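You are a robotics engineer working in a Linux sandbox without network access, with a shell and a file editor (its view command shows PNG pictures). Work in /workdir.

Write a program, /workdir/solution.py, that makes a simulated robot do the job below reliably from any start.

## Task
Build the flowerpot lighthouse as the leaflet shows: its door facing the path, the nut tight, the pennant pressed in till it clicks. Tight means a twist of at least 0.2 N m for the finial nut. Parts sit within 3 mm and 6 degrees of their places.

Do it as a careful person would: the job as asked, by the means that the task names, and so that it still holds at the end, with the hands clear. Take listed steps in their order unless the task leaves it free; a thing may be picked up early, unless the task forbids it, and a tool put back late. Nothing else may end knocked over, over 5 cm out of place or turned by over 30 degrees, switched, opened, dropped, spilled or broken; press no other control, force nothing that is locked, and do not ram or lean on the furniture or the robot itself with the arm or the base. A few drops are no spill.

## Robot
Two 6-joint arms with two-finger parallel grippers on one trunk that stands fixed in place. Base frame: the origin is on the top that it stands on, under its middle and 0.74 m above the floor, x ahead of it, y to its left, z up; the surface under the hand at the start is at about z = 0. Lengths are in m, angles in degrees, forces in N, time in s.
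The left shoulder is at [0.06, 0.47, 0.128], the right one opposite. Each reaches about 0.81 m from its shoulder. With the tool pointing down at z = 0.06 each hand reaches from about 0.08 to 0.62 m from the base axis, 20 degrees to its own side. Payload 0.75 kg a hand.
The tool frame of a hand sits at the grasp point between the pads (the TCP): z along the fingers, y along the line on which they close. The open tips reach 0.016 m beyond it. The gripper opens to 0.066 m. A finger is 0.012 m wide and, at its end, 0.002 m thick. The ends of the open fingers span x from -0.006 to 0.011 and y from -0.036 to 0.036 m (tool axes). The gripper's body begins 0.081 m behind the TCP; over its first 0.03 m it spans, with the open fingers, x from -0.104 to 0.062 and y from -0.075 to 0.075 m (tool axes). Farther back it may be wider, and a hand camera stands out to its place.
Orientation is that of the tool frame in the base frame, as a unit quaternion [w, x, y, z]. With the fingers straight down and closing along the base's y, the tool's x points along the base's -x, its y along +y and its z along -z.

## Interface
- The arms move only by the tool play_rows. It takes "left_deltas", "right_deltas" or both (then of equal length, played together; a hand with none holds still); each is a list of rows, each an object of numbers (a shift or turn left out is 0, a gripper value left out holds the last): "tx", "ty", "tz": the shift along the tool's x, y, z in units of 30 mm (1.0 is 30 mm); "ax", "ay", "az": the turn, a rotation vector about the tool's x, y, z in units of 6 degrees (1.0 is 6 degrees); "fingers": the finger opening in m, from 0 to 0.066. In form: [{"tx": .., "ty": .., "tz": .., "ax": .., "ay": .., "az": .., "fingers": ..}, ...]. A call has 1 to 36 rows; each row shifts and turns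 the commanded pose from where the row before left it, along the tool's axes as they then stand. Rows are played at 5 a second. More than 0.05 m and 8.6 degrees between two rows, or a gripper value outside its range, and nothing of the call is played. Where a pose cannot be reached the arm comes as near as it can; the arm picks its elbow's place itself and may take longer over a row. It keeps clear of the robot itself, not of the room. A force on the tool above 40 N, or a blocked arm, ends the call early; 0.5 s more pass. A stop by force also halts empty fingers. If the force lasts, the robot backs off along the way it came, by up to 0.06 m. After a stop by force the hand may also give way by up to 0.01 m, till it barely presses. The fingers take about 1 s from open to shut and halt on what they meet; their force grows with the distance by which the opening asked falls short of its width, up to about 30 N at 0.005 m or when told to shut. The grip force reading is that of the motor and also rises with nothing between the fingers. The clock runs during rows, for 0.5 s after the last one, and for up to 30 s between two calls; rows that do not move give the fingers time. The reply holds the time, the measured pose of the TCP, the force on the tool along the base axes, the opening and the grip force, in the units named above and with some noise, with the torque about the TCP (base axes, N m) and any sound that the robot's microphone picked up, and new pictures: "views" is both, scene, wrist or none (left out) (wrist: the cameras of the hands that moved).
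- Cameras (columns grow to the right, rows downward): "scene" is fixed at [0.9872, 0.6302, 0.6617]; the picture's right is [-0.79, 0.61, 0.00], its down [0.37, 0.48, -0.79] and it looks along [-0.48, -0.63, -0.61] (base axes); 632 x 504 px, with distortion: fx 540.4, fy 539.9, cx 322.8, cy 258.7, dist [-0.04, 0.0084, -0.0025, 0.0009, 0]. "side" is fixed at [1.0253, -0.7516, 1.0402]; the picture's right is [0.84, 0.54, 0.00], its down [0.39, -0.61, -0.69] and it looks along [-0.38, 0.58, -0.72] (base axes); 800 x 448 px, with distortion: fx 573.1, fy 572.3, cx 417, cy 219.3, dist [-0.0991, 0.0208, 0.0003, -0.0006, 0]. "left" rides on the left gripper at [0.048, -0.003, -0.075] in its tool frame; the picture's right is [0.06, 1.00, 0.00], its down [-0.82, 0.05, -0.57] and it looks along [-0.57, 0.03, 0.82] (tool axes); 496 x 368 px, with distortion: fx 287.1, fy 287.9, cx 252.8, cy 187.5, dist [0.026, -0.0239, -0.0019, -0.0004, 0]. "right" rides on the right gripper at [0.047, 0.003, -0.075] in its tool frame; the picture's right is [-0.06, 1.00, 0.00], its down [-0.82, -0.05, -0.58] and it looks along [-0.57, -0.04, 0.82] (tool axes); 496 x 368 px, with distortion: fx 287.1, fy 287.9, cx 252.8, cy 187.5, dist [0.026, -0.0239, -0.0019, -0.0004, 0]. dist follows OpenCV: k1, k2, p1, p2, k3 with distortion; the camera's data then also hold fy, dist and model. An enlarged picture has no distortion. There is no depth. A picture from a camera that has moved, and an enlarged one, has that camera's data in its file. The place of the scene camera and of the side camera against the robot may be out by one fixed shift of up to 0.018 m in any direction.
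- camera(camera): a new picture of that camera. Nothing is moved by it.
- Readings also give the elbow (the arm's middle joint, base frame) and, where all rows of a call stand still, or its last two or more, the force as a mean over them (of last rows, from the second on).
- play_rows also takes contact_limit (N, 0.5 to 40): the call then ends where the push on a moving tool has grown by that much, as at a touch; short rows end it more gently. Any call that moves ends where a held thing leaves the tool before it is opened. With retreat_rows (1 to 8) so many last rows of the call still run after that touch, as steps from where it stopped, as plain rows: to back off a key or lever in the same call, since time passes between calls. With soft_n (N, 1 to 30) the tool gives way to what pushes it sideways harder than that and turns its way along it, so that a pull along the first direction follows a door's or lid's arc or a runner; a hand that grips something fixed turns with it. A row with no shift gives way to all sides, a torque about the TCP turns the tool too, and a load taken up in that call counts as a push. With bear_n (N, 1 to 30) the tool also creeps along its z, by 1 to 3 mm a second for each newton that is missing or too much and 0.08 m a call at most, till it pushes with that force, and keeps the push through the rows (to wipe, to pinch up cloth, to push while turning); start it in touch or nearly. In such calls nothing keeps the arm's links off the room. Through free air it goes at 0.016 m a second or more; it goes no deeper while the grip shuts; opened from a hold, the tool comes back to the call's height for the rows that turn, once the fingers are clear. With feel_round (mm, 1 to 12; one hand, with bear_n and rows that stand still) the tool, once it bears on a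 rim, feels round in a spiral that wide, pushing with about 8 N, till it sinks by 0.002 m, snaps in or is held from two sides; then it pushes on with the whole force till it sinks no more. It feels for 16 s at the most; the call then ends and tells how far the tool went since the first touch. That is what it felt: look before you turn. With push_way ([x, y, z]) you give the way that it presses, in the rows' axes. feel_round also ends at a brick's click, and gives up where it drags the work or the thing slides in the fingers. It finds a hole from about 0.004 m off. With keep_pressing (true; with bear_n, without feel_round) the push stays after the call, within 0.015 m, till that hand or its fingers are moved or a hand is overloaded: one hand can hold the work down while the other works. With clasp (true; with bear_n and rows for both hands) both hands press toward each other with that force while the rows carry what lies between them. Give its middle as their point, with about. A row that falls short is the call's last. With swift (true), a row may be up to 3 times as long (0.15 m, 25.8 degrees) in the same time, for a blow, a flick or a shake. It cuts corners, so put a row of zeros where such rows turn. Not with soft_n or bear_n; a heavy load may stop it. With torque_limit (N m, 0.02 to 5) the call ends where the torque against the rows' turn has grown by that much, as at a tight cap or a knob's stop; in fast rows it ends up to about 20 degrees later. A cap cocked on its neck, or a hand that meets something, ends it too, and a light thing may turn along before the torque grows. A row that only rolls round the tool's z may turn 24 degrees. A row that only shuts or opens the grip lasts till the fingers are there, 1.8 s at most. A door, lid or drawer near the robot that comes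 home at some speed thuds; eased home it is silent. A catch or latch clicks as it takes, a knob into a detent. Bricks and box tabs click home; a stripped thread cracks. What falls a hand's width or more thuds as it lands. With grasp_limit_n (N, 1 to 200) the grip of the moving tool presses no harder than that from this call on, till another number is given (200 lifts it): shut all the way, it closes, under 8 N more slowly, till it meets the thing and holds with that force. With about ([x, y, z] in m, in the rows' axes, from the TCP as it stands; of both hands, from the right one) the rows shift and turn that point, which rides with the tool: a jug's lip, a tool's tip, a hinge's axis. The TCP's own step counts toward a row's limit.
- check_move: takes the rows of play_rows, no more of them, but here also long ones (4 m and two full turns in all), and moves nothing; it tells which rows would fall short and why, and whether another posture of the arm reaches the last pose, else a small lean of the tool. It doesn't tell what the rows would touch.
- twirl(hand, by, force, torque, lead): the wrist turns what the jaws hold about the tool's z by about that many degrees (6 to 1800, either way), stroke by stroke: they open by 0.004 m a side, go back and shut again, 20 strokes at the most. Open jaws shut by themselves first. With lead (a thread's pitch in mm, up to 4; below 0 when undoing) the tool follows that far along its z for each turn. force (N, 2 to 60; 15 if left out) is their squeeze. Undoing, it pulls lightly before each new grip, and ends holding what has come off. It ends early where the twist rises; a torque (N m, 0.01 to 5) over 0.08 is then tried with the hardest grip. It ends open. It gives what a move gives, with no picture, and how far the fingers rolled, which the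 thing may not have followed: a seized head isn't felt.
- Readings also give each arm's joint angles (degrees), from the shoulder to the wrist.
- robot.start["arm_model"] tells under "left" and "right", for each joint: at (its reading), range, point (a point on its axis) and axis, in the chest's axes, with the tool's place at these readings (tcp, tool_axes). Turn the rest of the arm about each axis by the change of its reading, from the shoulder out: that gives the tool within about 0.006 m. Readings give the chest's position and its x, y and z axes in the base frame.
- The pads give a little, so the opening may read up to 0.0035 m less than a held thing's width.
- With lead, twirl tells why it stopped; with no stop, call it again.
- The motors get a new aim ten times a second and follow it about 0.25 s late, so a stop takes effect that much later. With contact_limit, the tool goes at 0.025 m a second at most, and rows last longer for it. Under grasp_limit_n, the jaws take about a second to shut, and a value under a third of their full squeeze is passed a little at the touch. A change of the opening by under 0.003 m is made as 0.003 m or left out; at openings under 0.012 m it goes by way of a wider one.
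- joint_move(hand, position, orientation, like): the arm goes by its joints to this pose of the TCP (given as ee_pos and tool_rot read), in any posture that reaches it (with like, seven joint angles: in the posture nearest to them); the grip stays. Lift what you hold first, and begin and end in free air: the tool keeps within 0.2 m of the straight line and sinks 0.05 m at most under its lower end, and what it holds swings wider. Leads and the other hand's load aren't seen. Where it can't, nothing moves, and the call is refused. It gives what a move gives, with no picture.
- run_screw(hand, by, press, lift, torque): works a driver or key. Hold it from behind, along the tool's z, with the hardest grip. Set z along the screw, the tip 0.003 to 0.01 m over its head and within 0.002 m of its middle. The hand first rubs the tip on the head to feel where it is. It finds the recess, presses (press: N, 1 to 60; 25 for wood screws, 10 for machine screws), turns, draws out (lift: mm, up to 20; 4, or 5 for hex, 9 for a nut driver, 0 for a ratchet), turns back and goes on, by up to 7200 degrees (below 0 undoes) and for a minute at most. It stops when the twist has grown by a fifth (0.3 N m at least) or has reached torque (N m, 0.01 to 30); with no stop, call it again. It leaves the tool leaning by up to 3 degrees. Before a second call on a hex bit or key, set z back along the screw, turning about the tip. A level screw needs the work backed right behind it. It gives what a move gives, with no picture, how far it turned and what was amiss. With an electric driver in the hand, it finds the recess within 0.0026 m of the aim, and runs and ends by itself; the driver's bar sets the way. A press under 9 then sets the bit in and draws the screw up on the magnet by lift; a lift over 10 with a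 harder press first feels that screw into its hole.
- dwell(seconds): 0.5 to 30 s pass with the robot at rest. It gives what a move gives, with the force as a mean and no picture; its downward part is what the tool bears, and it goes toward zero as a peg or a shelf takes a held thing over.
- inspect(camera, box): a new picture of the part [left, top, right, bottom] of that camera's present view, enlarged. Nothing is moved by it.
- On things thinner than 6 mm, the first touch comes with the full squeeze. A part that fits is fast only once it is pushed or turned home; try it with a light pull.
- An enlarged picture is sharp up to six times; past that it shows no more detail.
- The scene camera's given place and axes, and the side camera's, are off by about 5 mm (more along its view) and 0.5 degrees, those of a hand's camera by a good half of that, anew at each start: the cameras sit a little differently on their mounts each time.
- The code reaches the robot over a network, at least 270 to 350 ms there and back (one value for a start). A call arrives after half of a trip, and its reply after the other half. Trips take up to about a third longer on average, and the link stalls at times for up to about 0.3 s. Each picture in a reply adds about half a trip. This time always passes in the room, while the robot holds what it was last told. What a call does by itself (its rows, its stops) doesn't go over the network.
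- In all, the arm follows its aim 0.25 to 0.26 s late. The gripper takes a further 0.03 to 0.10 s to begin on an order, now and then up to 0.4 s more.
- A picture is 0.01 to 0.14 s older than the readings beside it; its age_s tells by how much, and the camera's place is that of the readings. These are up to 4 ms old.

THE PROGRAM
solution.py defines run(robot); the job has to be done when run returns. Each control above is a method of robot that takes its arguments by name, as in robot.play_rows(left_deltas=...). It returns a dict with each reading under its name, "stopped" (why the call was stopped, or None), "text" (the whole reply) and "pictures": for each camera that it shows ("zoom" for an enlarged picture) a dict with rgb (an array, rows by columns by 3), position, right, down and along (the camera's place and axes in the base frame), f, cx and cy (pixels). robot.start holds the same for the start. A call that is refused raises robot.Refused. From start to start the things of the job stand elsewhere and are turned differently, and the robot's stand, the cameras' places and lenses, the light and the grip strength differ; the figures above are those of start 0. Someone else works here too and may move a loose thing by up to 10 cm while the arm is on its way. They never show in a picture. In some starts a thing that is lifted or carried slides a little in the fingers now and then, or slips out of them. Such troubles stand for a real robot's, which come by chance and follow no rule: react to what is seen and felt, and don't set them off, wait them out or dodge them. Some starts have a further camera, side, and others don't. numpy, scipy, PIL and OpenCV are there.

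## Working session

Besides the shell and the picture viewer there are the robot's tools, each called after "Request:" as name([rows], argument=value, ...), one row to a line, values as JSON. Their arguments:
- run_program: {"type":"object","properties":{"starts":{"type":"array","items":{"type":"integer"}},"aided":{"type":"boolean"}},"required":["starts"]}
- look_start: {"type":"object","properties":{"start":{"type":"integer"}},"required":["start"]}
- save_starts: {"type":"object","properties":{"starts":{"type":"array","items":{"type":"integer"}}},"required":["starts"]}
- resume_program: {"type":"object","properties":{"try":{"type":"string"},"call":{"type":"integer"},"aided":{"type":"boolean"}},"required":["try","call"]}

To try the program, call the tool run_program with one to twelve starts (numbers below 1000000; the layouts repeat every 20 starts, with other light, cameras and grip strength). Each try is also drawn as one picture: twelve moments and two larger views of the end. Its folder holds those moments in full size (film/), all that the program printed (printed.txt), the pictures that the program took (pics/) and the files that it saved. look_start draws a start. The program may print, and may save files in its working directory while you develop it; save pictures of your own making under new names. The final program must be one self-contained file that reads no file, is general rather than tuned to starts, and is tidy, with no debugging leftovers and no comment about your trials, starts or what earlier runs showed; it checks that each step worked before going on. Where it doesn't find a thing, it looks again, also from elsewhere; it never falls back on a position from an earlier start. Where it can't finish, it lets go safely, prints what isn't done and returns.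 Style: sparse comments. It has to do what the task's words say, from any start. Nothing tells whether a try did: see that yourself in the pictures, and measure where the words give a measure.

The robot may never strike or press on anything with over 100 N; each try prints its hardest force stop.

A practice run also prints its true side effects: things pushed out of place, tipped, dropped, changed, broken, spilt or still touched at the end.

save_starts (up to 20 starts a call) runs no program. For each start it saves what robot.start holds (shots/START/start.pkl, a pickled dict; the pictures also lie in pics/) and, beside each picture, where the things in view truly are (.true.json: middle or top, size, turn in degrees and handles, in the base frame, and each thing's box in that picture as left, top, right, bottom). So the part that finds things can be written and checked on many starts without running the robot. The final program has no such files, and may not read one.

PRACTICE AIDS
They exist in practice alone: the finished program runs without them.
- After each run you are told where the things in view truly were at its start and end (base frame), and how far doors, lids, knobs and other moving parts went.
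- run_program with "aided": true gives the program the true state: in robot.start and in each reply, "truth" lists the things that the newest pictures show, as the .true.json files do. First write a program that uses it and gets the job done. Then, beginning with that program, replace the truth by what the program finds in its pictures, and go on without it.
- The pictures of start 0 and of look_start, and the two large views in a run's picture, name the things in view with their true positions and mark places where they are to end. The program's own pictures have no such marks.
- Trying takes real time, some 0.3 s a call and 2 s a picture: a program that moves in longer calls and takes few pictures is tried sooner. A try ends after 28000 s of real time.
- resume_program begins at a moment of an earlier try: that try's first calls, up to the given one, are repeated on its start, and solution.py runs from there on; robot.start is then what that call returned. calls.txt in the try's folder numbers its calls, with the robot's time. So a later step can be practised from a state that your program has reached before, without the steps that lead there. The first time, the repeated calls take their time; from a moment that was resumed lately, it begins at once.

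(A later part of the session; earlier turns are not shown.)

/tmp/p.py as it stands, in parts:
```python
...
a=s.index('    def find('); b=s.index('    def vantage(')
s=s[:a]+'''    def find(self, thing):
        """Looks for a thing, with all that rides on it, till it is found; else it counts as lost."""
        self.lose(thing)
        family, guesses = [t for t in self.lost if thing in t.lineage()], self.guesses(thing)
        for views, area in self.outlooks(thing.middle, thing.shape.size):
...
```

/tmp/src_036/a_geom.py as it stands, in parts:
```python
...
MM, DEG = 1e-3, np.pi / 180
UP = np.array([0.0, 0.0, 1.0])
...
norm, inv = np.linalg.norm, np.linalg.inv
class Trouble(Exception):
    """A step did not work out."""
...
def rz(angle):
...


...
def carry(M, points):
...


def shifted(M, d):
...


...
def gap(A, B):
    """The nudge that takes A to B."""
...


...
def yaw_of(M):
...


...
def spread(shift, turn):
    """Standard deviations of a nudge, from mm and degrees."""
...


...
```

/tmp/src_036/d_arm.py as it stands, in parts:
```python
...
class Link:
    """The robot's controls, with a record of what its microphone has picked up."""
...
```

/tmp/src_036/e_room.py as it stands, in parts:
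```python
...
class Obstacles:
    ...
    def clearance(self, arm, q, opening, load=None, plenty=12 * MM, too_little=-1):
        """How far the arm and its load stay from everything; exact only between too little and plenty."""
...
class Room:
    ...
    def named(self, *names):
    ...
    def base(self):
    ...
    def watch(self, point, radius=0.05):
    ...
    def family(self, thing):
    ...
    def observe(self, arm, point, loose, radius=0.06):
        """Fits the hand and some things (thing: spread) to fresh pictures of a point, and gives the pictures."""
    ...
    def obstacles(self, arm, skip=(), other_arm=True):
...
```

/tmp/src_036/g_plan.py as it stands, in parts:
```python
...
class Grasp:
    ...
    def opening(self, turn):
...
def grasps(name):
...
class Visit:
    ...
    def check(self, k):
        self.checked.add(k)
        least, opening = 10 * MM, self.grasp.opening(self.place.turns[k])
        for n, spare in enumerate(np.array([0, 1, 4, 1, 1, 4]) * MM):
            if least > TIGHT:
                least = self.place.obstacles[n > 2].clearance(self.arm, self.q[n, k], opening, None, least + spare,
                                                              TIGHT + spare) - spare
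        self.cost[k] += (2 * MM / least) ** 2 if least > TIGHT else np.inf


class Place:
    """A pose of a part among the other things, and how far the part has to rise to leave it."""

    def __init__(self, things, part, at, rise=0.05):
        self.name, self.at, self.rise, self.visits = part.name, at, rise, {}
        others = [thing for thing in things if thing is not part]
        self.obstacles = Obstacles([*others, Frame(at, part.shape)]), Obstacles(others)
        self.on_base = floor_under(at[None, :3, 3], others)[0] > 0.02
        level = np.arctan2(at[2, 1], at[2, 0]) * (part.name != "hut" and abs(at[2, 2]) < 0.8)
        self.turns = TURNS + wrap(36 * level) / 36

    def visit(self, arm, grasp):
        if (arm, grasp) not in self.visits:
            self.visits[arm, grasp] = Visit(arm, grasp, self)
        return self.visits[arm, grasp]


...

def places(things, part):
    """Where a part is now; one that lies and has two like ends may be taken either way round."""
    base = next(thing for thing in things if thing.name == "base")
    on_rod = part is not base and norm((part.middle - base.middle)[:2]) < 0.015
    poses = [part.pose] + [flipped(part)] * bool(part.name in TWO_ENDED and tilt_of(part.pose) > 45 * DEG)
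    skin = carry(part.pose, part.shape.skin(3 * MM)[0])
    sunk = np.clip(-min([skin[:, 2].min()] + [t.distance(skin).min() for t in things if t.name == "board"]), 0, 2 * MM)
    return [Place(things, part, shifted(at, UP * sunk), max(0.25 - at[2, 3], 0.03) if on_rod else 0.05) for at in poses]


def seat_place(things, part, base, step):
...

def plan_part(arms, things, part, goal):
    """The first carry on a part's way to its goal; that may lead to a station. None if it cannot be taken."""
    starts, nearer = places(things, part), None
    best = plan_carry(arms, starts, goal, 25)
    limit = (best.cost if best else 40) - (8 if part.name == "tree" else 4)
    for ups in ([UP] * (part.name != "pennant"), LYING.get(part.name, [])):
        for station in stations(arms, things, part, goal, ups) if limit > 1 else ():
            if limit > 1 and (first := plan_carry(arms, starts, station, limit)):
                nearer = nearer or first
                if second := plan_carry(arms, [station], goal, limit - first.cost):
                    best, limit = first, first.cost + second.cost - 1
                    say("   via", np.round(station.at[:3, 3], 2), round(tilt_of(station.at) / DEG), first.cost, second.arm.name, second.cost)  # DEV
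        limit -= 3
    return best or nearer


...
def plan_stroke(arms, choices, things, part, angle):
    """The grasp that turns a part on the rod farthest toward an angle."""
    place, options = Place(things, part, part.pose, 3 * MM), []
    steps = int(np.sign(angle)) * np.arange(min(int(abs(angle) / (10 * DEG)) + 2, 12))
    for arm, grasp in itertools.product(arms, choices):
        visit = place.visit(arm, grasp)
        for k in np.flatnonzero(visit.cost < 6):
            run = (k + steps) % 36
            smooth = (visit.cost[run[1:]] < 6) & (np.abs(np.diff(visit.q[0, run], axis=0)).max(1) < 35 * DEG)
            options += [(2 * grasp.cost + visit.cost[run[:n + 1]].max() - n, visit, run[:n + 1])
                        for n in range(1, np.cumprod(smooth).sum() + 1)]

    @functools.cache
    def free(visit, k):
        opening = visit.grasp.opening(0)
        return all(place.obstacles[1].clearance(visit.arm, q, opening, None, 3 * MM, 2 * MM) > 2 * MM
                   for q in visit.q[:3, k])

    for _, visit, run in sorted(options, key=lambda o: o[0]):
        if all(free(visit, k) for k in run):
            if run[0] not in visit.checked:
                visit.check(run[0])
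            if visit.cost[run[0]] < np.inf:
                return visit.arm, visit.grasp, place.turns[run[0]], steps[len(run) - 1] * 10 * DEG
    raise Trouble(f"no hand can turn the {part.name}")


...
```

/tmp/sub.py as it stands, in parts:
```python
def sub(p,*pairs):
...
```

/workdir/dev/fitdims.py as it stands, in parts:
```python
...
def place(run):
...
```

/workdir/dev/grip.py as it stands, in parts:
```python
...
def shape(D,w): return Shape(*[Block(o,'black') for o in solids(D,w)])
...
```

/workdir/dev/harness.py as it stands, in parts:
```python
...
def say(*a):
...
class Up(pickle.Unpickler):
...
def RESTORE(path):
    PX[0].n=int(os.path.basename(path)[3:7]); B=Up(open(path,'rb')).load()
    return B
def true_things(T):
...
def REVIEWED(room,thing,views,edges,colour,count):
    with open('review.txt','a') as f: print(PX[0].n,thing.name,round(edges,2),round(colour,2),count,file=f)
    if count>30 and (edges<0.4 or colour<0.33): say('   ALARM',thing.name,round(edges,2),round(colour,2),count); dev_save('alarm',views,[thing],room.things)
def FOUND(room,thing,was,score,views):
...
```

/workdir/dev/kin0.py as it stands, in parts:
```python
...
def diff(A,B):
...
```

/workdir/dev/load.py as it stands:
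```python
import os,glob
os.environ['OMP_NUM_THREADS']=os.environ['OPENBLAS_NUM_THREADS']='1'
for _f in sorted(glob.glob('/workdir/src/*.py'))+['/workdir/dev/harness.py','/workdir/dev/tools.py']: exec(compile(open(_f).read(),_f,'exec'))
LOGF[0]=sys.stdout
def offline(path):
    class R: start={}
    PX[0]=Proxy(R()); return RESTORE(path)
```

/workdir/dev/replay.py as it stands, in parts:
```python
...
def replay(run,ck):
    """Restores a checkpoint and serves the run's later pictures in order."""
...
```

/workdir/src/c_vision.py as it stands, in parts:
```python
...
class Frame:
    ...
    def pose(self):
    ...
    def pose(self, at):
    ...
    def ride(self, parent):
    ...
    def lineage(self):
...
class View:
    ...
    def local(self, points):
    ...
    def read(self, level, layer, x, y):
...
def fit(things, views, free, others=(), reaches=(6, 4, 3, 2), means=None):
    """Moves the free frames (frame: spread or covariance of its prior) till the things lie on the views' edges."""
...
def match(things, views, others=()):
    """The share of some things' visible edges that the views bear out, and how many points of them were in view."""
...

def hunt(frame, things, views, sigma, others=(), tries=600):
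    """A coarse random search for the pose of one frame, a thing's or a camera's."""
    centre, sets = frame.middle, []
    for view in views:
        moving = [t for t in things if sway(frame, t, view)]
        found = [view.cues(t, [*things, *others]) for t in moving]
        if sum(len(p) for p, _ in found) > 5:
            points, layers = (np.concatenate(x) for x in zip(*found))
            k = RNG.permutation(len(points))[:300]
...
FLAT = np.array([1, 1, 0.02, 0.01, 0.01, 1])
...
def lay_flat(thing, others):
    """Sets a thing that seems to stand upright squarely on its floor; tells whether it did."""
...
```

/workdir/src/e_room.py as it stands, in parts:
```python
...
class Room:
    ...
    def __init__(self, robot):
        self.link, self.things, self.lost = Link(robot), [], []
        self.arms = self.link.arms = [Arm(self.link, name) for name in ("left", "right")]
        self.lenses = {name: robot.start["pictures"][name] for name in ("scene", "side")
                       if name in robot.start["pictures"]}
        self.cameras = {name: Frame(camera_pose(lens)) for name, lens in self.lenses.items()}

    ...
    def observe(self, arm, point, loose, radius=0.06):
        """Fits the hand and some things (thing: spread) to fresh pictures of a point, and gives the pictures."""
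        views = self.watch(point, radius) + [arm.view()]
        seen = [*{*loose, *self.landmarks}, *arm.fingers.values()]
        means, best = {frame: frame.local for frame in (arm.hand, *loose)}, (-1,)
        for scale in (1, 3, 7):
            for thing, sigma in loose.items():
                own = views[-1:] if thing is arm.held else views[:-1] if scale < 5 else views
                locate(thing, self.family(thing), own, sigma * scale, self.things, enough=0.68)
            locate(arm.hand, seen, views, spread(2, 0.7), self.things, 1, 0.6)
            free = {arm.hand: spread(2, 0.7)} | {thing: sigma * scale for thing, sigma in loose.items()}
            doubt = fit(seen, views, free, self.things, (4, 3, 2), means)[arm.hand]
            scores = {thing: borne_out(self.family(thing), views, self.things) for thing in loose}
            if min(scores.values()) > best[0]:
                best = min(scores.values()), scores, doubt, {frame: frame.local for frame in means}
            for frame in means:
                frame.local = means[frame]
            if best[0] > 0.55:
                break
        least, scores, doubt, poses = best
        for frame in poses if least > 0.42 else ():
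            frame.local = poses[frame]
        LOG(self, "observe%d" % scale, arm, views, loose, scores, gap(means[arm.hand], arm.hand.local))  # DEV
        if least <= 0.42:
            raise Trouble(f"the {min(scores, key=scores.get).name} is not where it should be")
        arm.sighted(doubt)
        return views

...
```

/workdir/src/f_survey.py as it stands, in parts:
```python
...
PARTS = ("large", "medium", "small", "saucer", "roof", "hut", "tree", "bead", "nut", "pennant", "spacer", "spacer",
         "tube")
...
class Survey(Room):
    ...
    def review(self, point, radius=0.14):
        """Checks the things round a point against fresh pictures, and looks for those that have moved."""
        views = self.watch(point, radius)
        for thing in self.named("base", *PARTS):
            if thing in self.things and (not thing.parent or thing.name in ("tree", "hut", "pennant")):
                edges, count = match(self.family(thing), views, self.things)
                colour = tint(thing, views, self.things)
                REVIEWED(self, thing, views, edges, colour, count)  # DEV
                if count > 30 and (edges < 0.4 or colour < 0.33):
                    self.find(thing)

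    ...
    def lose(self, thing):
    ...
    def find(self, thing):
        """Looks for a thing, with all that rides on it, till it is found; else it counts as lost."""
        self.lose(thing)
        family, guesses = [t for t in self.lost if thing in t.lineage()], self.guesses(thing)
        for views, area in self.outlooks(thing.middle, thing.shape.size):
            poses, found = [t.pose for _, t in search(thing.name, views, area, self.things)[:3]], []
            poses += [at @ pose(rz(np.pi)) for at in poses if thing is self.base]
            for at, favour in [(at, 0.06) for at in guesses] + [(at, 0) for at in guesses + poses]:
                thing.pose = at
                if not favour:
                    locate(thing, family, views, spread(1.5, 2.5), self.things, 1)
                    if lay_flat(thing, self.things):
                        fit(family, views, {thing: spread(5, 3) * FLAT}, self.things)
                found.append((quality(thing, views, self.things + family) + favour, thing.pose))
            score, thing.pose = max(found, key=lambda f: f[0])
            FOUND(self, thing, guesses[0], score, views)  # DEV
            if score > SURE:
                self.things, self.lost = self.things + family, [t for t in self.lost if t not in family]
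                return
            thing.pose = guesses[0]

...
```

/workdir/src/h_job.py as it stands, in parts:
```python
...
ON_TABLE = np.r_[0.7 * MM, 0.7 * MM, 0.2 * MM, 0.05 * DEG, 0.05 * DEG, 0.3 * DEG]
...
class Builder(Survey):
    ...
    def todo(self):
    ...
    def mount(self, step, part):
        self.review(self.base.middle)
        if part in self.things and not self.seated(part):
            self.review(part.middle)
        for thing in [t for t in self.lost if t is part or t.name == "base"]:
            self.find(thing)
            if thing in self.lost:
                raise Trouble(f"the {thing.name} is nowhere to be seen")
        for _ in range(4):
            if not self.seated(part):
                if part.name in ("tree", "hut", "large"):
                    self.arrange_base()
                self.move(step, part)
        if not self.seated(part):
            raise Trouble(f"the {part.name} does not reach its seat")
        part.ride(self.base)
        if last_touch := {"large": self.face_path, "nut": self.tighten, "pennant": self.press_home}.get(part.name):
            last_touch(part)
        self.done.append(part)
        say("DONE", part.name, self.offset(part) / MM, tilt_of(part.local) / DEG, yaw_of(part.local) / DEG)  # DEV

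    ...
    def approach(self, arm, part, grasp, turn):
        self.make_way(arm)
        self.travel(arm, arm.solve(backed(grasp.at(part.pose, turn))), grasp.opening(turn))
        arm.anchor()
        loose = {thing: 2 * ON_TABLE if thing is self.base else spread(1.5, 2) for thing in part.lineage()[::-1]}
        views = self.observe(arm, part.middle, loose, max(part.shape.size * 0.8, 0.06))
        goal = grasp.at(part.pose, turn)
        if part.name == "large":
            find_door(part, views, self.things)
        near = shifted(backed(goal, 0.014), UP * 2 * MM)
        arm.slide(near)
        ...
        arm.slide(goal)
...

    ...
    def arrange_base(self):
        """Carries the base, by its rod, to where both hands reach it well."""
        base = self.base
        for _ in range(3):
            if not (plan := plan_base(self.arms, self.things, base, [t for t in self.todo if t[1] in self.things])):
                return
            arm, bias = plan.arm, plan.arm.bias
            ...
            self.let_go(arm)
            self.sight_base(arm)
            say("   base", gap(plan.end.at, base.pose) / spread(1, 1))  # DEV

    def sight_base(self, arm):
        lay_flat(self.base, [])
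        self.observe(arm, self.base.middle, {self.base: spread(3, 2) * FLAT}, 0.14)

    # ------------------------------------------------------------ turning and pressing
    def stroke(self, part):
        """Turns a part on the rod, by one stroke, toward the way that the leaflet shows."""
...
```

View /tmp/m.png

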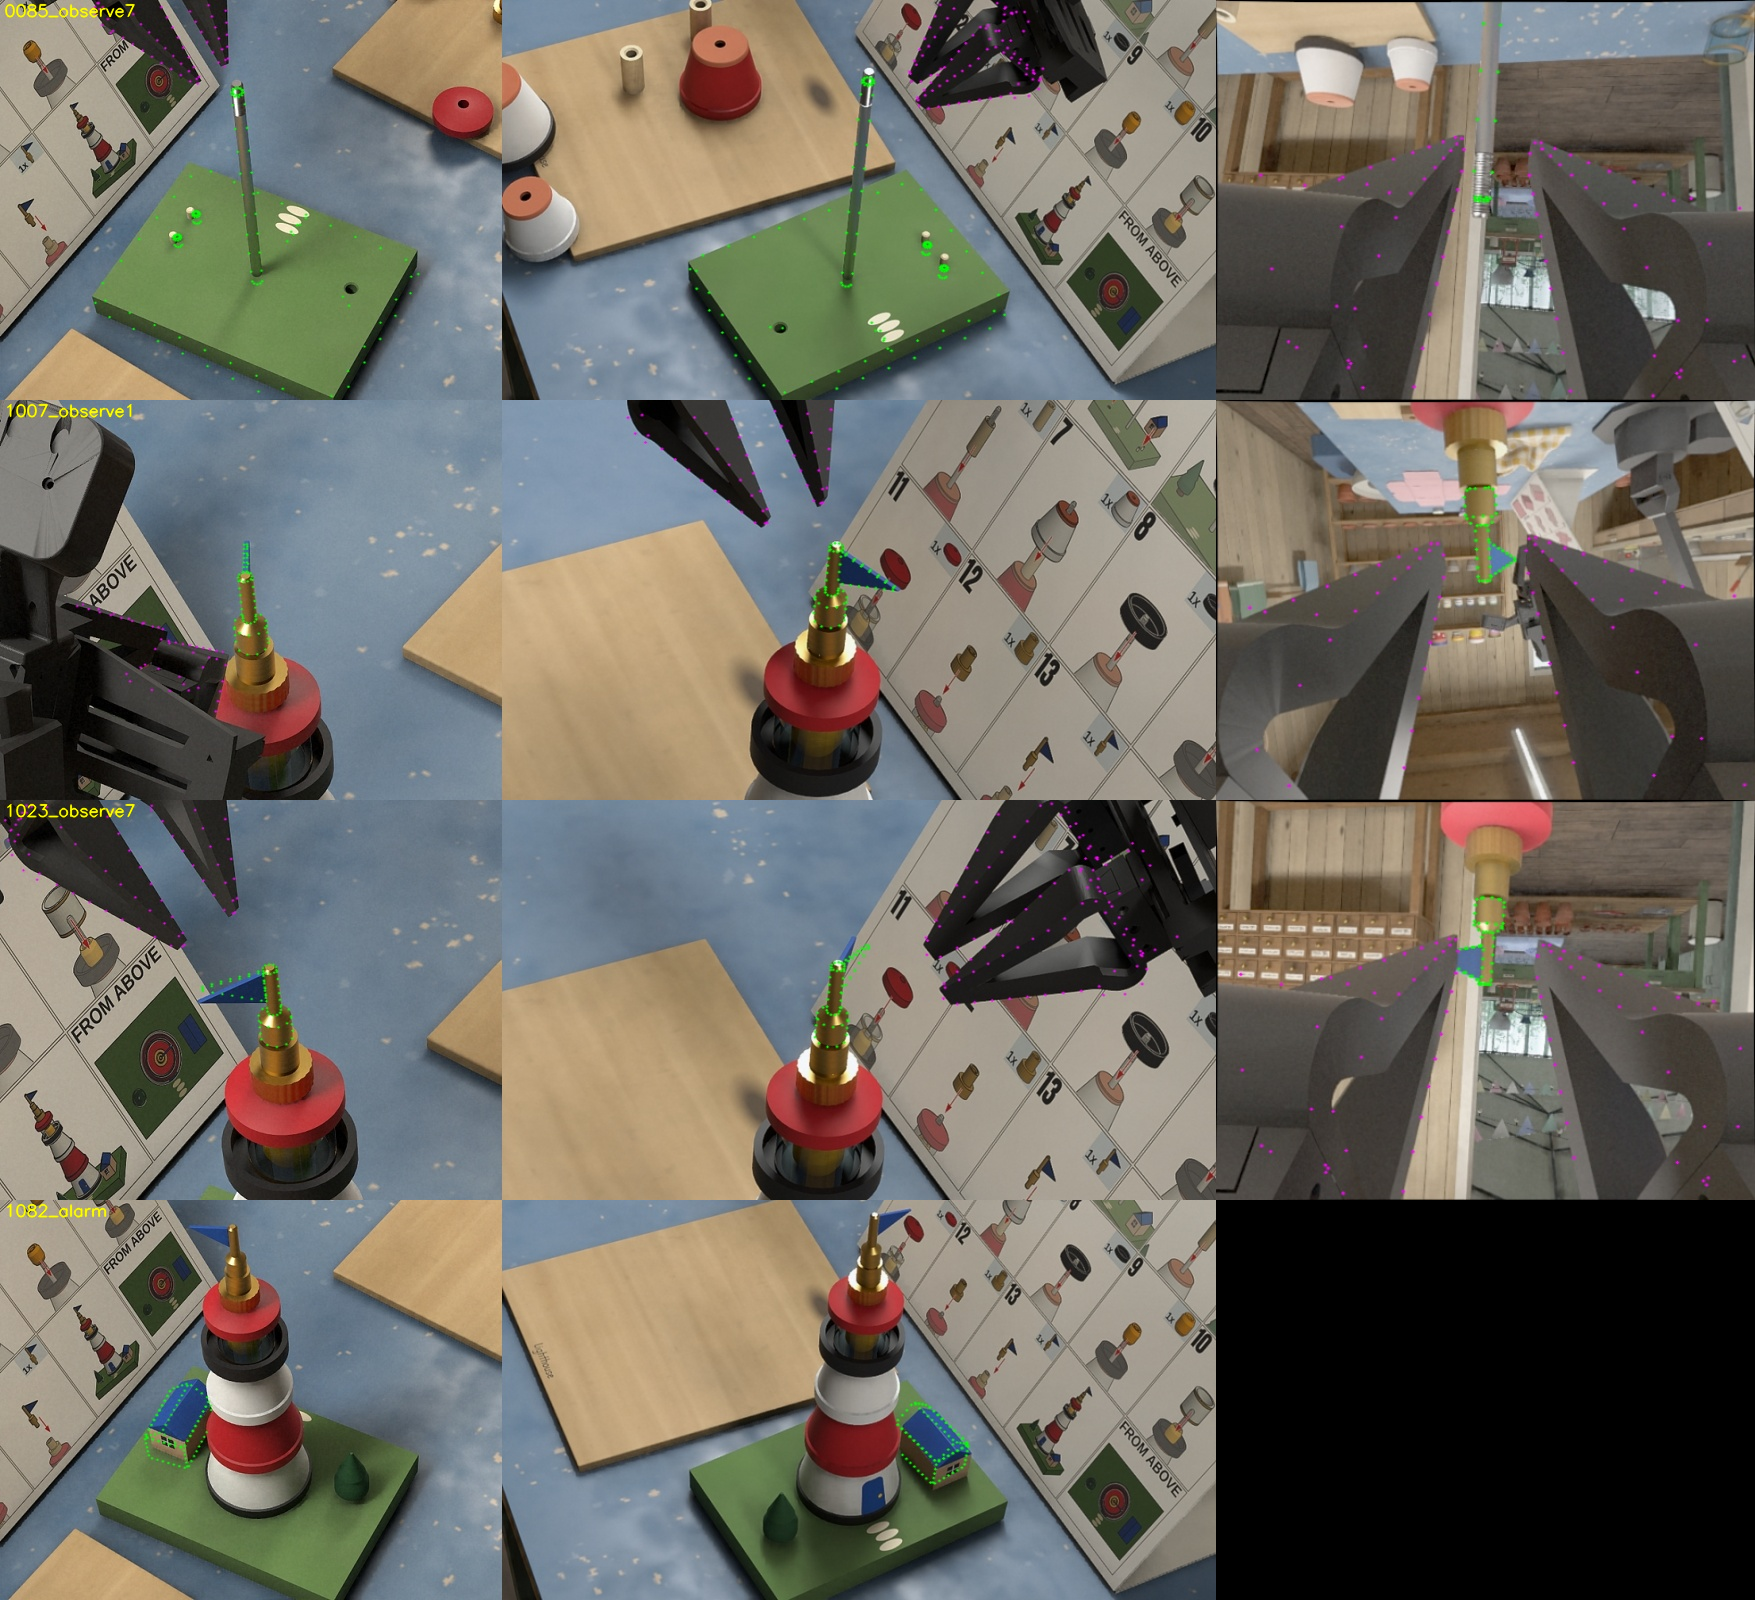

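```bash
cd /workdir; ls runs/037_start15/ck* | tail -3; ls runs/037_start15/dbg | tail -4; cat dev/dry.py | head -60; cat > /tmp/w15.py <<'E'
exec(open('/workdir/dev/load.py').read())
np.set_printoptions(precision=3)
B=offline(sorted(glob.glob('/workdir/runs/037_start15/ck_*'))[-1])
p=B.named('pennant')[0]
print(p.pose); print([ (t.name,t.middle) for t in B.things if not t.parent])
for t in B.named('board'): print(carry(inv(t.pose),p.middle), (inv(t.pose)@p.pose)[:3,:3])
for arm in B.arms:
    res=[]
    for pl in places(B.things,p):
        for g in grasps('pennant'):
            v=pl.visit(arm,g)
            for k in np.argsort(v.cost)[:6]:
                if v.cost[k]<25:
                    c=[pl.obstacles[n>2].clearance(arm,v.q[n,k],g.opening(0),None,10*MM)/MM for n in range(6)]
                    res.append((round(min(c),1),round(v.cost[k],1),round(g.lean/DEG),g.flip,g.height/MM,round(pl.turns[k]/DEG)))
    print(arm.name,sorted(res,reverse=True)[:8])
E
python3 /tmp/w15.py
```

```text
runs/037_start15/ck_0504_tube.pkl
runs/037_start15/ck_0539_roof.pkl
runs/037_start15/ck_0863_nut.pkl
0845_observe1.jpg
0851_observe1.jpg
0855_observe1.jpg
0863_observe1.jpg
exec(open('/workdir/dev/load.py').read()); exec(open('/workdir/dev/data.py').read())
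def layout(s):
    class R: start=pickle.load(open(f'/workdir/shots/{s}/start.pkl','rb'))
    room=Survey(R); F=pickle.load(open(f'/workdir/ref/found{s}.pkl','rb'))
    room.things=[Frame(M,SHAPES[n],n) if n!='clutter' else Frame(np.eye(4),Shape(Block(M/MM,'cloth')),n) for n,M in F['things']]
    return room
def dry(room):
    txt=''; tot=0; done=[]
    pool=list(room.things); todo=[]
    for st in STEPS: todo.append((st,[t for t in pool if t.name==st.name][0])); pool.remove(todo[-1][1])
    for k,(st,part) in enumerate(todo):
        t0=time.process_time(); b=room.base
        for _ in range(3*(k==0)):
            c=plan_base(room.arms,room.things,b,todo[k:])
            if not c: break
            txt+=' MOVE(%s%.1f %s %d)'%(c.arm.name[0].upper(),c.cost,((c.end.at-b.pose)[:2,3]*1000).round().astype(int),round(wrap(yaw_of(c.end.at)-yaw_of(b.pose))/DEG)); b.pose=c.end.at
        if k==0: txt+=' %s'%np.array([a.reach(b.pose) for a in room.arms])
        G=seat_place(room.things,part,room.base.pose,st); P=plan_part(room.arms,room.things,part,G)
        txt+=' %s:'%st.name[:3]+('%s%.1f/%d'%(P.arm.name[0].upper(),P.cost,round(P.grasp.lean/DEG))+'+'*(P.end is not G) if P else 'NONE')+('(%.0fs)'%(time.process_time()-t0) if time.process_time()-t0>8 else '')
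        part.pose=room.base.pose@pose(p=st.seat); part.ride(room.base)
    return txt
if __name__=='__main__':
    for s in map(int,sys.argv[1:]):
        room=layout(s); b=room.base
        print(s,b.pose[:2,3],round(yaw_of(b.pose)/DEG),np.array([a.reach(b.pose) for a in room.arms]),dry(room),flush=True)
[[ 0.403  0.09  -0.911  0.564]
 [-0.898 -0.152 -0.413  0.046]
 [-0.176  0.984  0.02   0.005]
 [ 0.     0.     0.     1.   ]]
[('base', array([ 0.4  , -0.081,  0.115])), ('board', array([0.497, 0.17 , 0.004])), ('board', array([ 0.5  , -0.353,  0.004])), ('leaflet', array([ 0.186, -0.08 ,  0.132])), ('rack', array([0.467, 0.255, 0.015])), ('pennant', array([0.547, 0.026, 0.003])), ('clutter', array([0.305, 0.47 , 0.018])), ('clutter', array([0.54 , 0.64 , 0.018]))]
[-0.143 -0.05   0.004] [[-0.897 -0.152 -0.414]
 [-0.405 -0.09   0.91 ]
 [-0.175  0.984  0.019]]
[-0.38   0.037  0.004] [[ 0.887  0.15   0.436]
 [ 0.426  0.093 -0.9  ]
 [-0.176  0.984  0.019]]
left [(0.4, 0.2, 75, 1, 20.0, 300), (0.2, 0.1, 66, 1, 20.0, 300), (0.2, 0.1, 66, 1, 17.0, 300), (0.2, 0.1, 66, 0, 17.0, 300), (0.1, 0.2, 52, 1, 4.0, 300), (0.1, 0.1, 66, 1, 14.0, 300), (0.1, 0.1, 66, 0, 14.0, 300), (0.1, 0.0, 75, 1, 4.0, 310)]
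right [(-1.9, 2.4, 56, 1, 4.0, 240), (-2.7, 0.6, 52, 1, 4.0, 240), (-3.0, 2.2, 60, 1, 17.0, 240), (-3.0, 1.6, 60, 1, 20.0, 240), (-3.1, 3.1, 60, 1, 14.0, 240), (-3.3, 0.7, 56, 1, 14.0, 240), (-4.4, 3.1, 56, 1, 4.0, 240), (-4.4, 0.5, 56, 1, 17.0, 240)]
```

```bash
cd /workdir; python3 - <<'E'
import cv2,glob
f=sorted(glob.glob('runs/037_start15/dbg/*survey*'))
print(f)
ims=[cv2.imread(x) for x in f[:2]]
print([i.shape for i in ims])
h=700
import numpy as np
cv2.imwrite('/tmp/m.png',np.vstack([cv2.resize(i,(1400,int(1400*i.shape[0]/i.shape[1])),interpolation=cv2.INTER_AREA) for i in ims[:1]]))
E
```

```text
['runs/037_start15/dbg/0018_survey0.jpg', 'runs/037_start15/dbg/0018_survey1.jpg']
[(1260, 1766, 3), (1398, 1685, 3)]
```

View /tmp/m.png

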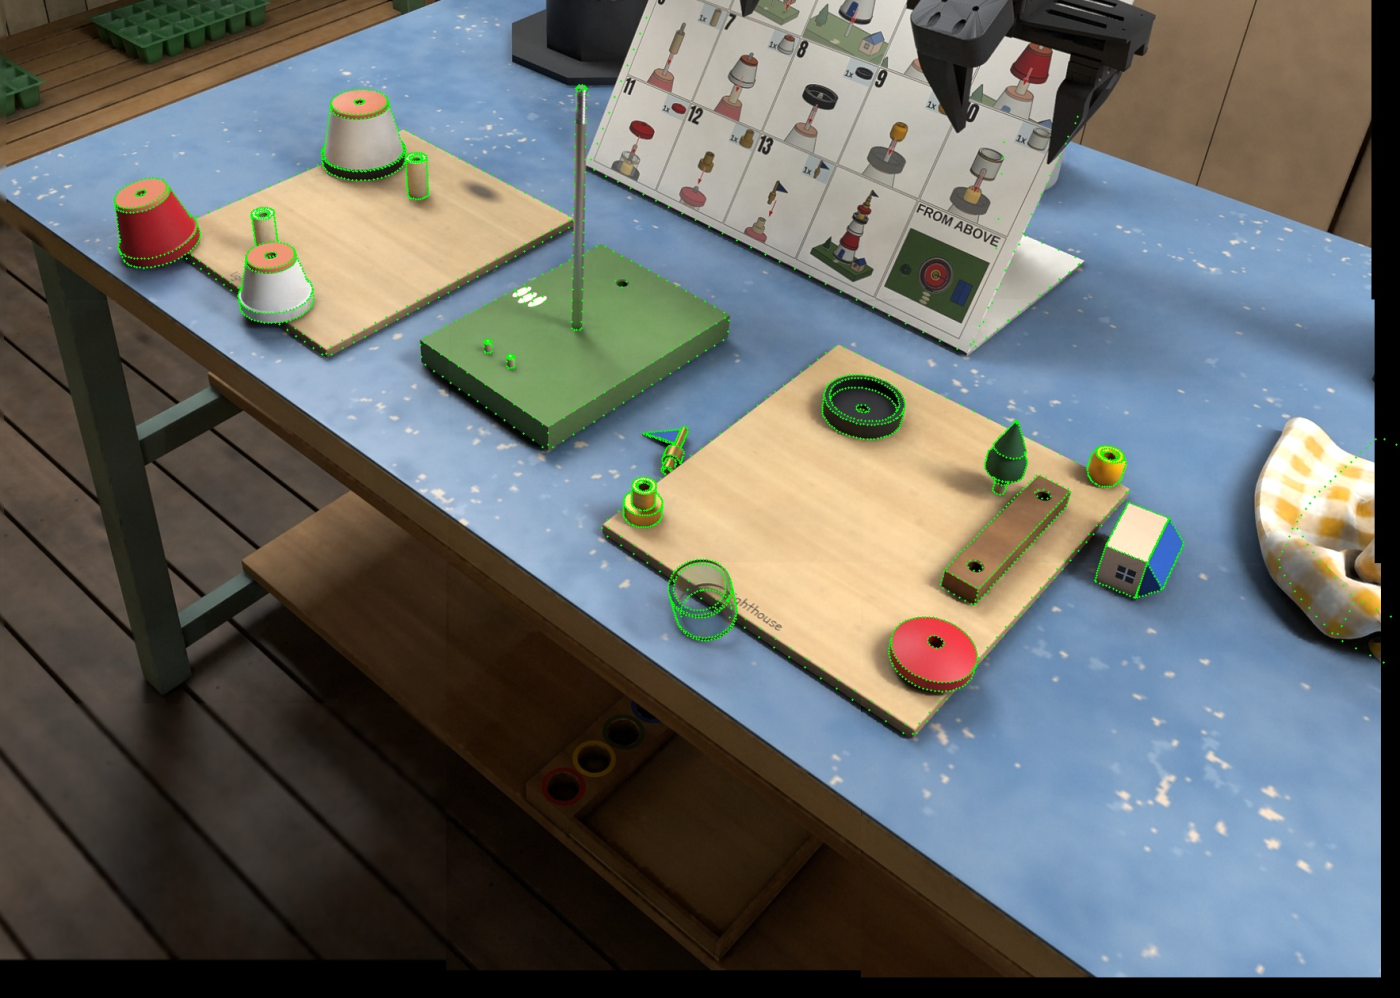

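```bash
cd /workdir; python3 mont.py 1 0.8 runs/037_start17/dbg/1013_*.jpg runs/037_start17/dbg/1029_*.jpg runs/037_start17/dbg/1045_*.jpg; grep -h "STROKE pennant" runs/036*/log.txt runs/037*/log.txt | awk '{print $1,$5,$6,$7,$8,$9}' | tr '\n' ';'
```

```text
[915 right 56 0 110 102.2;[890 right 47 0 110 110.0;[906 left 90 0 30 29.8;[934 right 40 0 60 52.9;[1015 right 56 0 100 100.0;[1034 left 66 0 50 40.4;[937 right 60 0 100 100.0;[954 right 52 0 70 65.5;[1009 right 30 0 80 71.5;[849 right 47 0 110 110.0;[866 left 90 0 30 25.1;[938 right 56 0 100 100.0;[954 right 60 0 70 70.0;[973 left 90 0 20 11.0;[892 right 60 0 110 110.0;[999 right 60 0 100 100.0;[1015 left 56 0 70 59.9;[1035 right 90 0 -30 -25.3;[1052 right 90 0 -20 -16.0;[904 right 60 0 110 110.0;[920 left 66 0 40 30.1;[954 right 60 0 110 110.0;[971 left 90 0 40 33.2;[902 left 66 0 60 53.5;[888 right 52 0 110 110.0;[905 left 90 0 40 39.1;[932 right 56 0 110 110.0;[951 left 66 0 40 29.5;[967 right 90 0 -10 -6.2;
```

View /tmp/m.png

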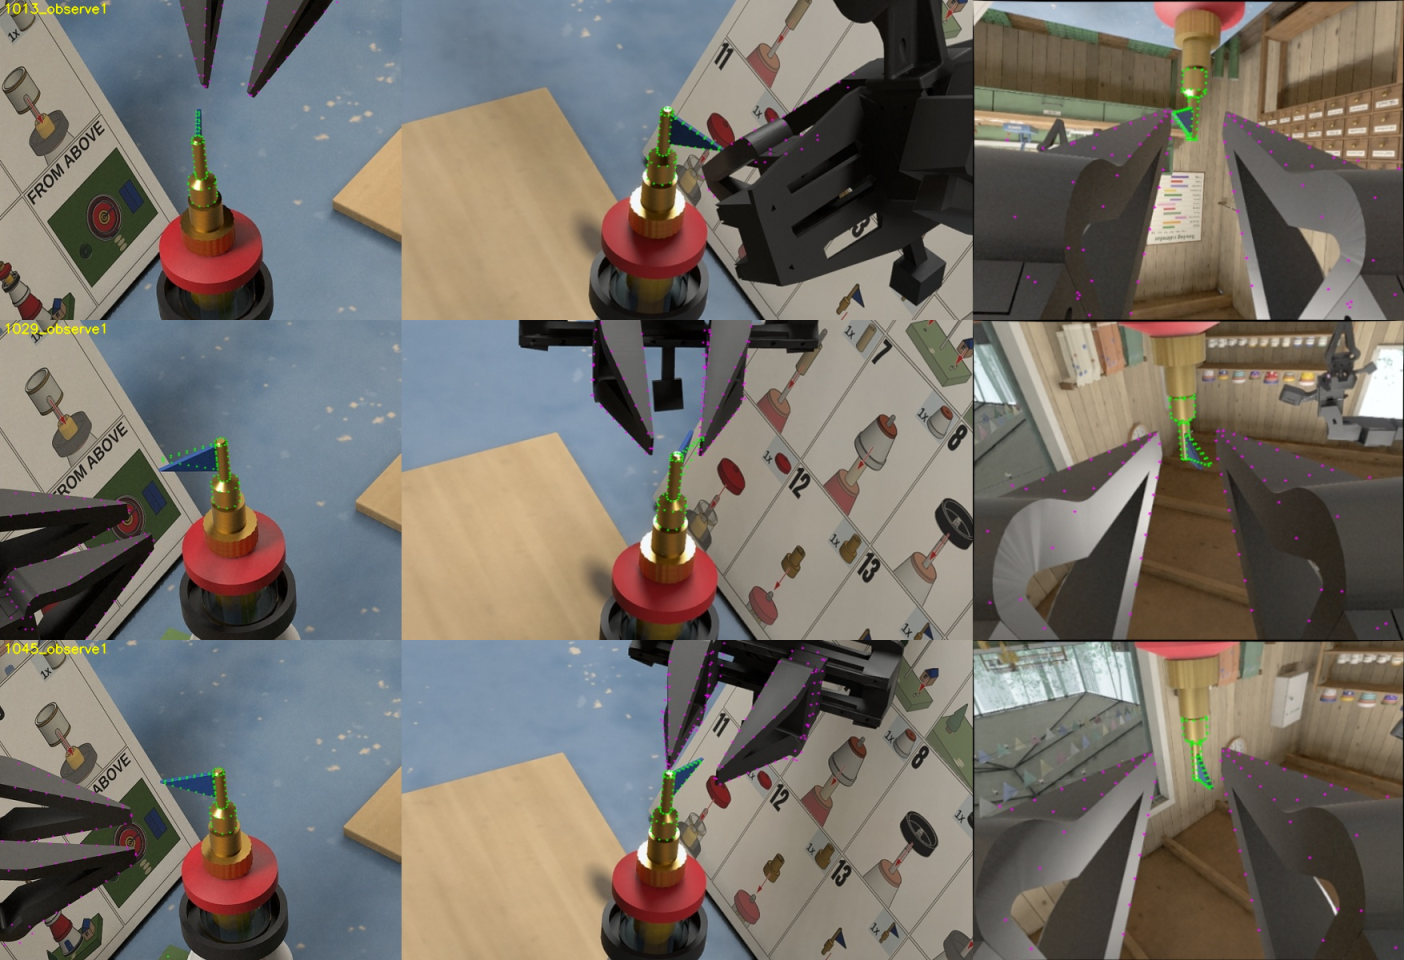

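```bash
cd /workdir; cat dev/sub.py; python3 - <<'E'
exec(open('/workdir/dev/sub.py').read())
sub('src/h_job.py',
('''        lay_flat(self.base, [])
        self.observe(arm, self.base.middle, {self.base: spread(3, 2) * FLAT}, 0.14)
''','''        base = self.base
        base.pose = pose(rz(yaw_of(base.pose)), base.pose[:3, 3] * [1, 1, 0])
        self.observe(arm, base.middle, {base: spread(3, 2) * FLAT}, 0.14)
'''),
('''                if part.name in ("tree", "hut", "large"):
                    self.arrange_base()
''','''                if not any(norm(t.local[:2, 3]) < 0.02 for t in self.things if t.parent is self.base):
                    self.arrange_base()
'''),
('''        """Carries the base, by its rod, to where both hands reach it well."""''','''        """Carries the base, by its bare rod, to where both hands reach it well."""'''),
('''        part.ride(self.base)
        part.local = pose(rz(yaw_of(part.local)), self.steps[part].seat)
        return self.observe(arm, part.middle, {self.base: 2 * ON_TABLE, part: spread(1, 3)}, 0.08)
''','''        self.sight_base(arm)
        part.pose = pose(rz(yaw_of(part.pose)), carry(self.base.pose, self.steps[part].seat))
        views = self.observe(arm, part.middle, {part: spread(1, 3)}, part.shape.size + 0.015)
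        part.ride(self.base)
        return views
'''),
('''        for _ in range(4):
            if abs(yaw_of(pennant.local)) > 3.5 * DEG and not self.clicked:
                self.stroke(pennant)
        if self.clicked:
            return
''','''        views = self.watch(pennant.middle, 0.04)
        for _ in range(7):
            find_flag(pennant, views, self.things)
            if self.clicked or abs(yaw_of(pennant.local)) < 3.5 * DEG:
                break
            views = self.stroke(pennant)
        if self.clicked:
            return
'''),
('''        loose = {thing: 2 * ON_TABLE if thing is self.base else spread(1.5, 2) for thing in part.lineage()[::-1]}
''','''        loose = {thing: 2 * ON_TABLE if thing is self.base else spread(1.5, 2) for thing in part.lineage()[::-1]}
'''),
)
sub('src/c_vision.py',
('''def hunt(frame, things, views, sigma, others=(), tries=600):''','''def find_flag(pennant, views, others):
    """Turns the pennant's pose to where most of its flag's edges are seen."""
    start = pennant.pose

    def support(turn):
        pennant.pose = start @ pose(rz(turn))
        share, count = match([pennant], views, others)
        return (share - 0.3) * count

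    turn = max(np.arange(-180, 180, 4) * DEG, key=support)
    pennant.pose = start @ pose(rz(turn))
    fit([pennant], views, {pennant: spread(0.2, 0.2) * [1, 1, 1, 1, 1, 20]}, others, (3, 2))
    say("   flag", round(turn / DEG), yaw_of(pennant.local) / DEG)  # DEV


def hunt(frame, things, views, sigma, others=(), tries=600):'''))
sub('src/f_survey.py',
('''        views = self.watch(point, radius)
        for thing in self.named("base", *PARTS):
            if thing in self.things and (not thing.parent or thing.name in ("tree", "hut", "pennant")):
                edges, count = match(self.family(thing), views, self.things)
''','''        views = self.watch(point, radius)
        fit(self.family(self.base), views, {self.base: spread(1, 2) * FLAT}, self.things)
        for thing in self.named("base", *PARTS):
            if thing in self.things and (not thing.parent or thing.name in ("tree", "hut", "pennant")):
                edges, count = match([thing], views, self.things)
'''),
('''                if count > 30 and (edges < 0.4 or colour < 0.33):
''','''                if count > 30 and (edges < (0.6 if thing is self.doubted else 0.4) or colour < 0.33):
'''),
('''        self.lose(thing)
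        family, guesses''','''        self.lose(thing)
        self.doubted = None
        family, guesses'''))
sub('src/e_room.py',
('''        self.link, self.things, self.lost = Link(robot), [], []
''','''        self.link, self.things, self.lost, self.doubted = Link(robot), [], [], None
'''),
('''            raise Trouble(f"the {min(scores, key=scores.get).name} is not where it should be")
''','''            self.doubted = min(scores, key=scores.get)
            raise Trouble(f"the {self.doubted.name} is not where it should be")
'''))
sub('dev/harness.py',('''B=Up(open(path,'rb')).load()
''','''B=Up(open(path,'rb')).load(); B.__dict__.setdefault('doubted',None)
'''))
E
cat > /tmp/rv.py <<'E'
__name__='x'; exec(open('/workdir/dev/replay.py').read())
import json
for run in sys.argv[1:]:
    out=[]
    for f in sorted(glob.glob(f'/workdir/runs/{run}/ck_*')):
        n=int(os.path.basename(f)[3:7]); lab=f.split('_')[-1][:-4]
        if lab in('flag','pennant','spacer','bead','small'): continue
        B=replay(run,n); v=B.watch(B.base.middle,0.14); a=match([B.base],v,B.things); p=B.base.pose
        fit(B.family(B.base),v,{B.base:spread(1,2)*FLAT},B.things); b=match([B.base],v,B.things); g=gap(p,B.base.pose)/spread(1,1)
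        out.append('%s %.2f>%.2f(%.1f,%.1f)'%(lab[:3],a[0],b[0],norm(g[:2]),g[5]))
    print(run[4:],' '.join(out),flush=True)
E
(python3 /tmp/rv.py 037_start17 037_start4 037_start8 036_start5 036_start12 2>&1 | tail -8) & (python3 /tmp/rv.py 037_start1 037_start2 037_start6 037_start7 036_start14 2>&1 | tail -8); wait
```

```text
def sub(p,*pairs):
    s=open(p).read()
    for a,b in pairs:
        assert s.count(a)==1,(p,a,s.count(a)); s=s.replace(a,b)
    open(p,'w').write(s)
start1 sur 0.82>0.83(0.1,0.0) tre 0.79>0.81(0.2,-0.0) hut 0.83>0.83(0.1,0.0) lar 0.81>0.82(0.2,-0.0) med 0.81>0.83(0.2,0.0) sau 0.73>0.75(0.1,0.2) tub 0.70>0.75(0.2,0.3) roo 0.65>0.74(0.2,0.4) nut 0.78>0.79(0.1,0.0)
start2 sur 0.81>0.82(0.1,0.0) tre 0.81>0.81(0.1,0.0) hut 0.80>0.81(0.1,0.0) lar 0.80>0.81(0.1,-0.0) med 0.80>0.78(0.1,-0.1) sau 0.77>0.76(0.1,0.0) tub 0.77>0.73(0.2,0.0) roo 0.78>0.76(0.1,0.1) nut 0.76>0.77(0.0,-0.0)
start6 sur 0.81>0.81(0.1,0.0) tre 0.83>0.83(0.2,0.0) hut 0.84>0.84(0.1,0.0) lar 0.83>0.84(0.1,0.0) med 0.85>0.85(0.2,0.1) sau 0.80>0.81(0.1,0.2) tub 0.75>0.78(0.2,0.0) roo 0.73>0.77(0.3,0.0) nut 0.81>0.82(0.0,-0.0)
start7 sur 0.81>0.81(0.1,-0.0) tre 0.80>0.80(0.0,-0.1) hut 0.83>0.83(0.0,0.0) lar 0.80>0.81(0.1,-0.1) med 0.80>0.82(0.2,0.0) sau 0.79>0.79(0.2,-0.1) tub 0.78>0.78(0.1,-0.1) roo 0.77>0.78(0.1,-0.1) nut 0.77>0.78(0.1,0.0)
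start14 sur 0.80>0.81(0.1,0.0) tre 0.80>0.81(0.2,-0.1) hut 0.81>0.81(0.3,0.0) lar 0.81>0.82(0.2,0.0) med 0.81>0.82(0.2,0.1) sau 0.81>0.82(0.1,0.2) tub 0.77>0.79(0.1,0.2) roo 0.76>0.77(0.1,0.1) nut 0.82>0.83(0.1,-0.0)
start17 sur 0.83>0.83(0.0,0.0) tre 0.78>0.80(0.2,-0.0) hut 0.85>0.86(0.1,0.0) lar 0.84>0.84(0.0,0.0) med 0.84>0.84(0.0,-0.0) sau 0.74>0.76(0.1,0.2) tub 0.73>0.76(0.2,0.1) roo 0.76>0.78(0.2,-0.0) nut 0.84>0.84(0.0,0.0)
start4 sur 0.81>0.81(0.1,0.0) tre 0.78>0.79(0.2,-0.0) hut 0.81>0.82(0.2,-0.0) lar 0.83>0.83(0.2,-0.0) med 0.82>0.82(0.1,-0.0) sau 0.81>0.80(0.1,0.0) tub 0.78>0.78(0.1,0.2) roo 0.79>0.78(0.3,0.2) nut 0.78>0.80(0.1,-0.0)
start8 sur 0.80>0.81(0.1,0.0) tre 0.81>0.82(0.1,-0.1) hut 0.82>0.82(0.1,-0.1) lar 0.81>0.81(0.1,-0.0) med 0.82>0.82(0.1,-0.0) sau 0.81>0.80(0.2,0.0) tub 0.77>0.77(0.1,0.1) roo 0.73>0.74(0.2,0.1) nut 0.69>0.69(0.0,0.0)
start5 sur 0.79>0.80(0.1,0.0) tre 0.81>0.82(0.2,-0.0) hut 0.83>0.83(0.0,-0.0) lar 0.78>0.79(0.2,-0.0) med 0.79>0.80(0.2,0.0) sau 0.76>0.77(0.1,0.2) tub 0.71>0.73(0.2,-0.2) roo 0.72>0.73(0.2,-0.2) nut 0.34>0.39(1.5,-0.0)
start12 sur 0.83>0.84(0.1,-0.0) tre 0.80>0.81(0.1,-0.0) hut 0.84>0.84(0.1,-0.0) lar 0.82>0.82(0.2,-0.0) med 0.82>0.82(0.1,-0.0) sau 0.82>0.80(0.2,0.1) tub 0.79>0.77(0.1,0.1) roo 0.77>0.78(0.1,0.2) nut 0.36>0.48(2.2,0.5) tre 0.79>0.83(0.1,-0.3)
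```

```bash
cd /workdir; python3 - <<'E'
exec(open('/workdir/dev/sub.py').read())
sub('src/f_survey.py',
('''                if count > 30 and (edges < (0.6 if thing is self.doubted else 0.4) or colour < 0.33):
''','''                strict = thing is self.doubted or thing is self.base and count > 150
                if count > 30 and (edges < (0.55 if strict else 0.4) or colour < 0.33):
'''))
sub('dev/harness.py',('''    if count>30 and (edges<0.4 or colour<0.33): say''','''    if count>30 and (edges<(0.55 if thing is room.doubted or thing is room.base and count>150 else 0.4) or colour<0.33): say'''))
sub('src/g_plan.py',
('''        for n, spare in enumerate(np.array([0, 1, 4, 1, 1, 4]) * MM):
''','''        for n, spare in enumerate(np.array([0, 1, 4, 1, 1, 4]) * MM - self.place.slack):
'''),
('''    """A pose of a part among the other things, and how far the part has to rise to leave it."""

    def __init__(self, things, part, at, rise=0.05):
        self.name, self.at, self.rise, self.visits = part.name, at, rise, {}
''','''    """A pose of a part among the other things, how far it has to rise to leave it and how much the fingers may brush."""

    def __init__(self, things, part, at, rise=0.05, slack=0):
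        self.name, self.at, self.rise, self.slack, self.visits = part.name, at, rise, slack, {}
'''),
('''def places(things, part):''','''def places(things, part, slack=0):'''),
('''    return [Place(things, part, shifted(at, UP * sunk), max(0.25 - at[2, 3], 0.03) if on_rod else 0.05) for at in poses]
''','''    return [Place(things, part, shifted(at, UP * sunk), max(0.25 - at[2, 3], 0.03) if on_rod else 0.05, slack)
            for at in poses]
'''),
('''def plan_part(arms, things, part, goal):
    """The first carry on a part's way to its goal; that may lead to a station. None if it cannot be taken."""
    starts, nearer = places(things, part), None
''','''def plan_part(arms, things, part, goal, slack=0):
    """The first carry on a part's way to its goal; that may lead to a station. None if it cannot be taken."""
    starts, nearer = places(things, part, slack), None
'''),
('''    return best or nearer
''','''    if best or nearer or slack > 4 * MM:
        return best or nearer
    say("   slack")  # DEV
    return plan_part(arms, things, part, goal, slack + 1.5 * MM)
'''),
('''            smooth = (visit.cost[run[1:]] < 6) & (np.abs(np.diff(visit.q[0, run], axis=0)).max(1) < 35 * DEG)
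            options += [(2 * grasp.cost + visit.cost[run[:n + 1]].max() - n, visit, run[:n + 1])
''','''            smooth = (visit.cost[run[1:]] < 6) & (np.abs(np.diff(visit.q[0, run], axis=0)).max(1) < 35 * DEG)
            over_flag = part.name == "pennant" and grasp.hand[2, 2] < -0.1 and np.cos(place.turns[k]) < -0.5
            options += [(2 * grasp.cost + 8 * over_flag + visit.cost[run[:n + 1]].max() - n, visit, run[:n + 1])
'''))
E
sed -i 's/"""A pose of a part among the other things, how far it has to rise to leave it and how much the fingers may brush."""/"""A pose of a part among the other things; the part leaves it by a rise, and slack lets the fingers brush past."""/' src/g_plan.py
cat > /tmp/w15.py <<'E'
exec(open('/workdir/dev/load.py').read())
np.set_printoptions(precision=3)
B=offline(sorted(glob.glob('/workdir/runs/037_start15/ck_*'))[-1])
st,p=B.todo[0]; t=time.time()
P=plan_part(B.arms,B.things,p,seat_place(B.things,p,B.base.pose,st)); print(time.time()-t,P.arm.name,P.cost,P.grasp.lean/DEG,P.grasp.flip,P.grasp.height,P.turn/DEG,P.end.at[:3,3])
for r in ('037_start17','037_start1','037_start2','037_start4','037_start6'):
    B=offline(sorted(glob.glob(f'/workdir/runs/{r}/ck_*flag*'))[-1]); p=B.named('pennant')[0]; out=[]
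    for a in range(-170,180,40):
        p.local=pose(rz(a*DEG),p.local[:3,3]); arm,g,turn,most=plan_stroke(B.arms,grasps('pennant'),B.things,p,-a*DEG); out.append((a,arm.name[0],round(g.lean/DEG),round(turn/DEG),round(most/DEG)))
    print(r,out)
E
python3 /tmp/w15.py
```

```text
[863 0s]    slack
23.349093914031982 left 3.1706676832176814 90.0 0 0.017 310.11759667656383 [ 0.4   -0.081  0.237]
037_start17 [(-170, 'r', 56, 330, 110), (-130, 'r', 56, 290, 110), (-90, 'r', 52, 260, 90), (-50, 'r', 66, 270, 50), (-10, 'l', 90, 110, 20), (30, 'l', 90, 100, -40), (70, 'l', 52, 90, -80), (110, 'l', 56, 50, -100), (150, 'l', 56, 10, -100)]
037_start1 [(-170, 'r', 56, 310, 100), (-130, 'r', 56, 270, 100), (-90, 'r', 60, 250, 80), (-50, 'l', 52, 100, 60), (-10, 'r', 90, 190, 20), (30, 'r', 90, 180, -40), (70, 'l', 47, 60, -80), (110, 'l', 56, 30, -110), (150, 'l', 56, 350, -110)]
037_start2 [(-170, 'l', 60, 60, 110), (-130, 'l', 60, 20, 110), (-90, 'l', 60, 350, 100), (-50, 'l', 47, 330, 60), (-10, 'l', 90, 300, 20), (30, 'l', 75, 330, -40), (70, 'l', 52, 280, -80), (110, 'r', 60, 340, -100), (150, 'r', 60, 300, -100)]
037_start4 [(-170, 'r', 56, 350, 110), (-130, 'r', 56, 310, 110), (-90, 'r', 52, 280, 100), (-50, 'r', 47, 270, 60), (-10, 'r', 90, 240, 20), (30, 'r', 90, 230, -40), (70, 'l', 56, 100, -80), (110, 'l', 60, 80, -100), (150, 'l', 60, 40, -100)]
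037_start6 [(-170, 'l', 47, 350, 110), (-130, 'l', 47, 310, 110), (-90, 'l', 47, 280, 100), (-50, 'r', 47, 0, 60), (-10, 'r', 90, 350, 20), (30, 'r', 66, 300, -40), (70, 'r', 47, 310, -80), (110, 'r', 60, 290, -110), (150, 'l', 56, 100, -80)]
```

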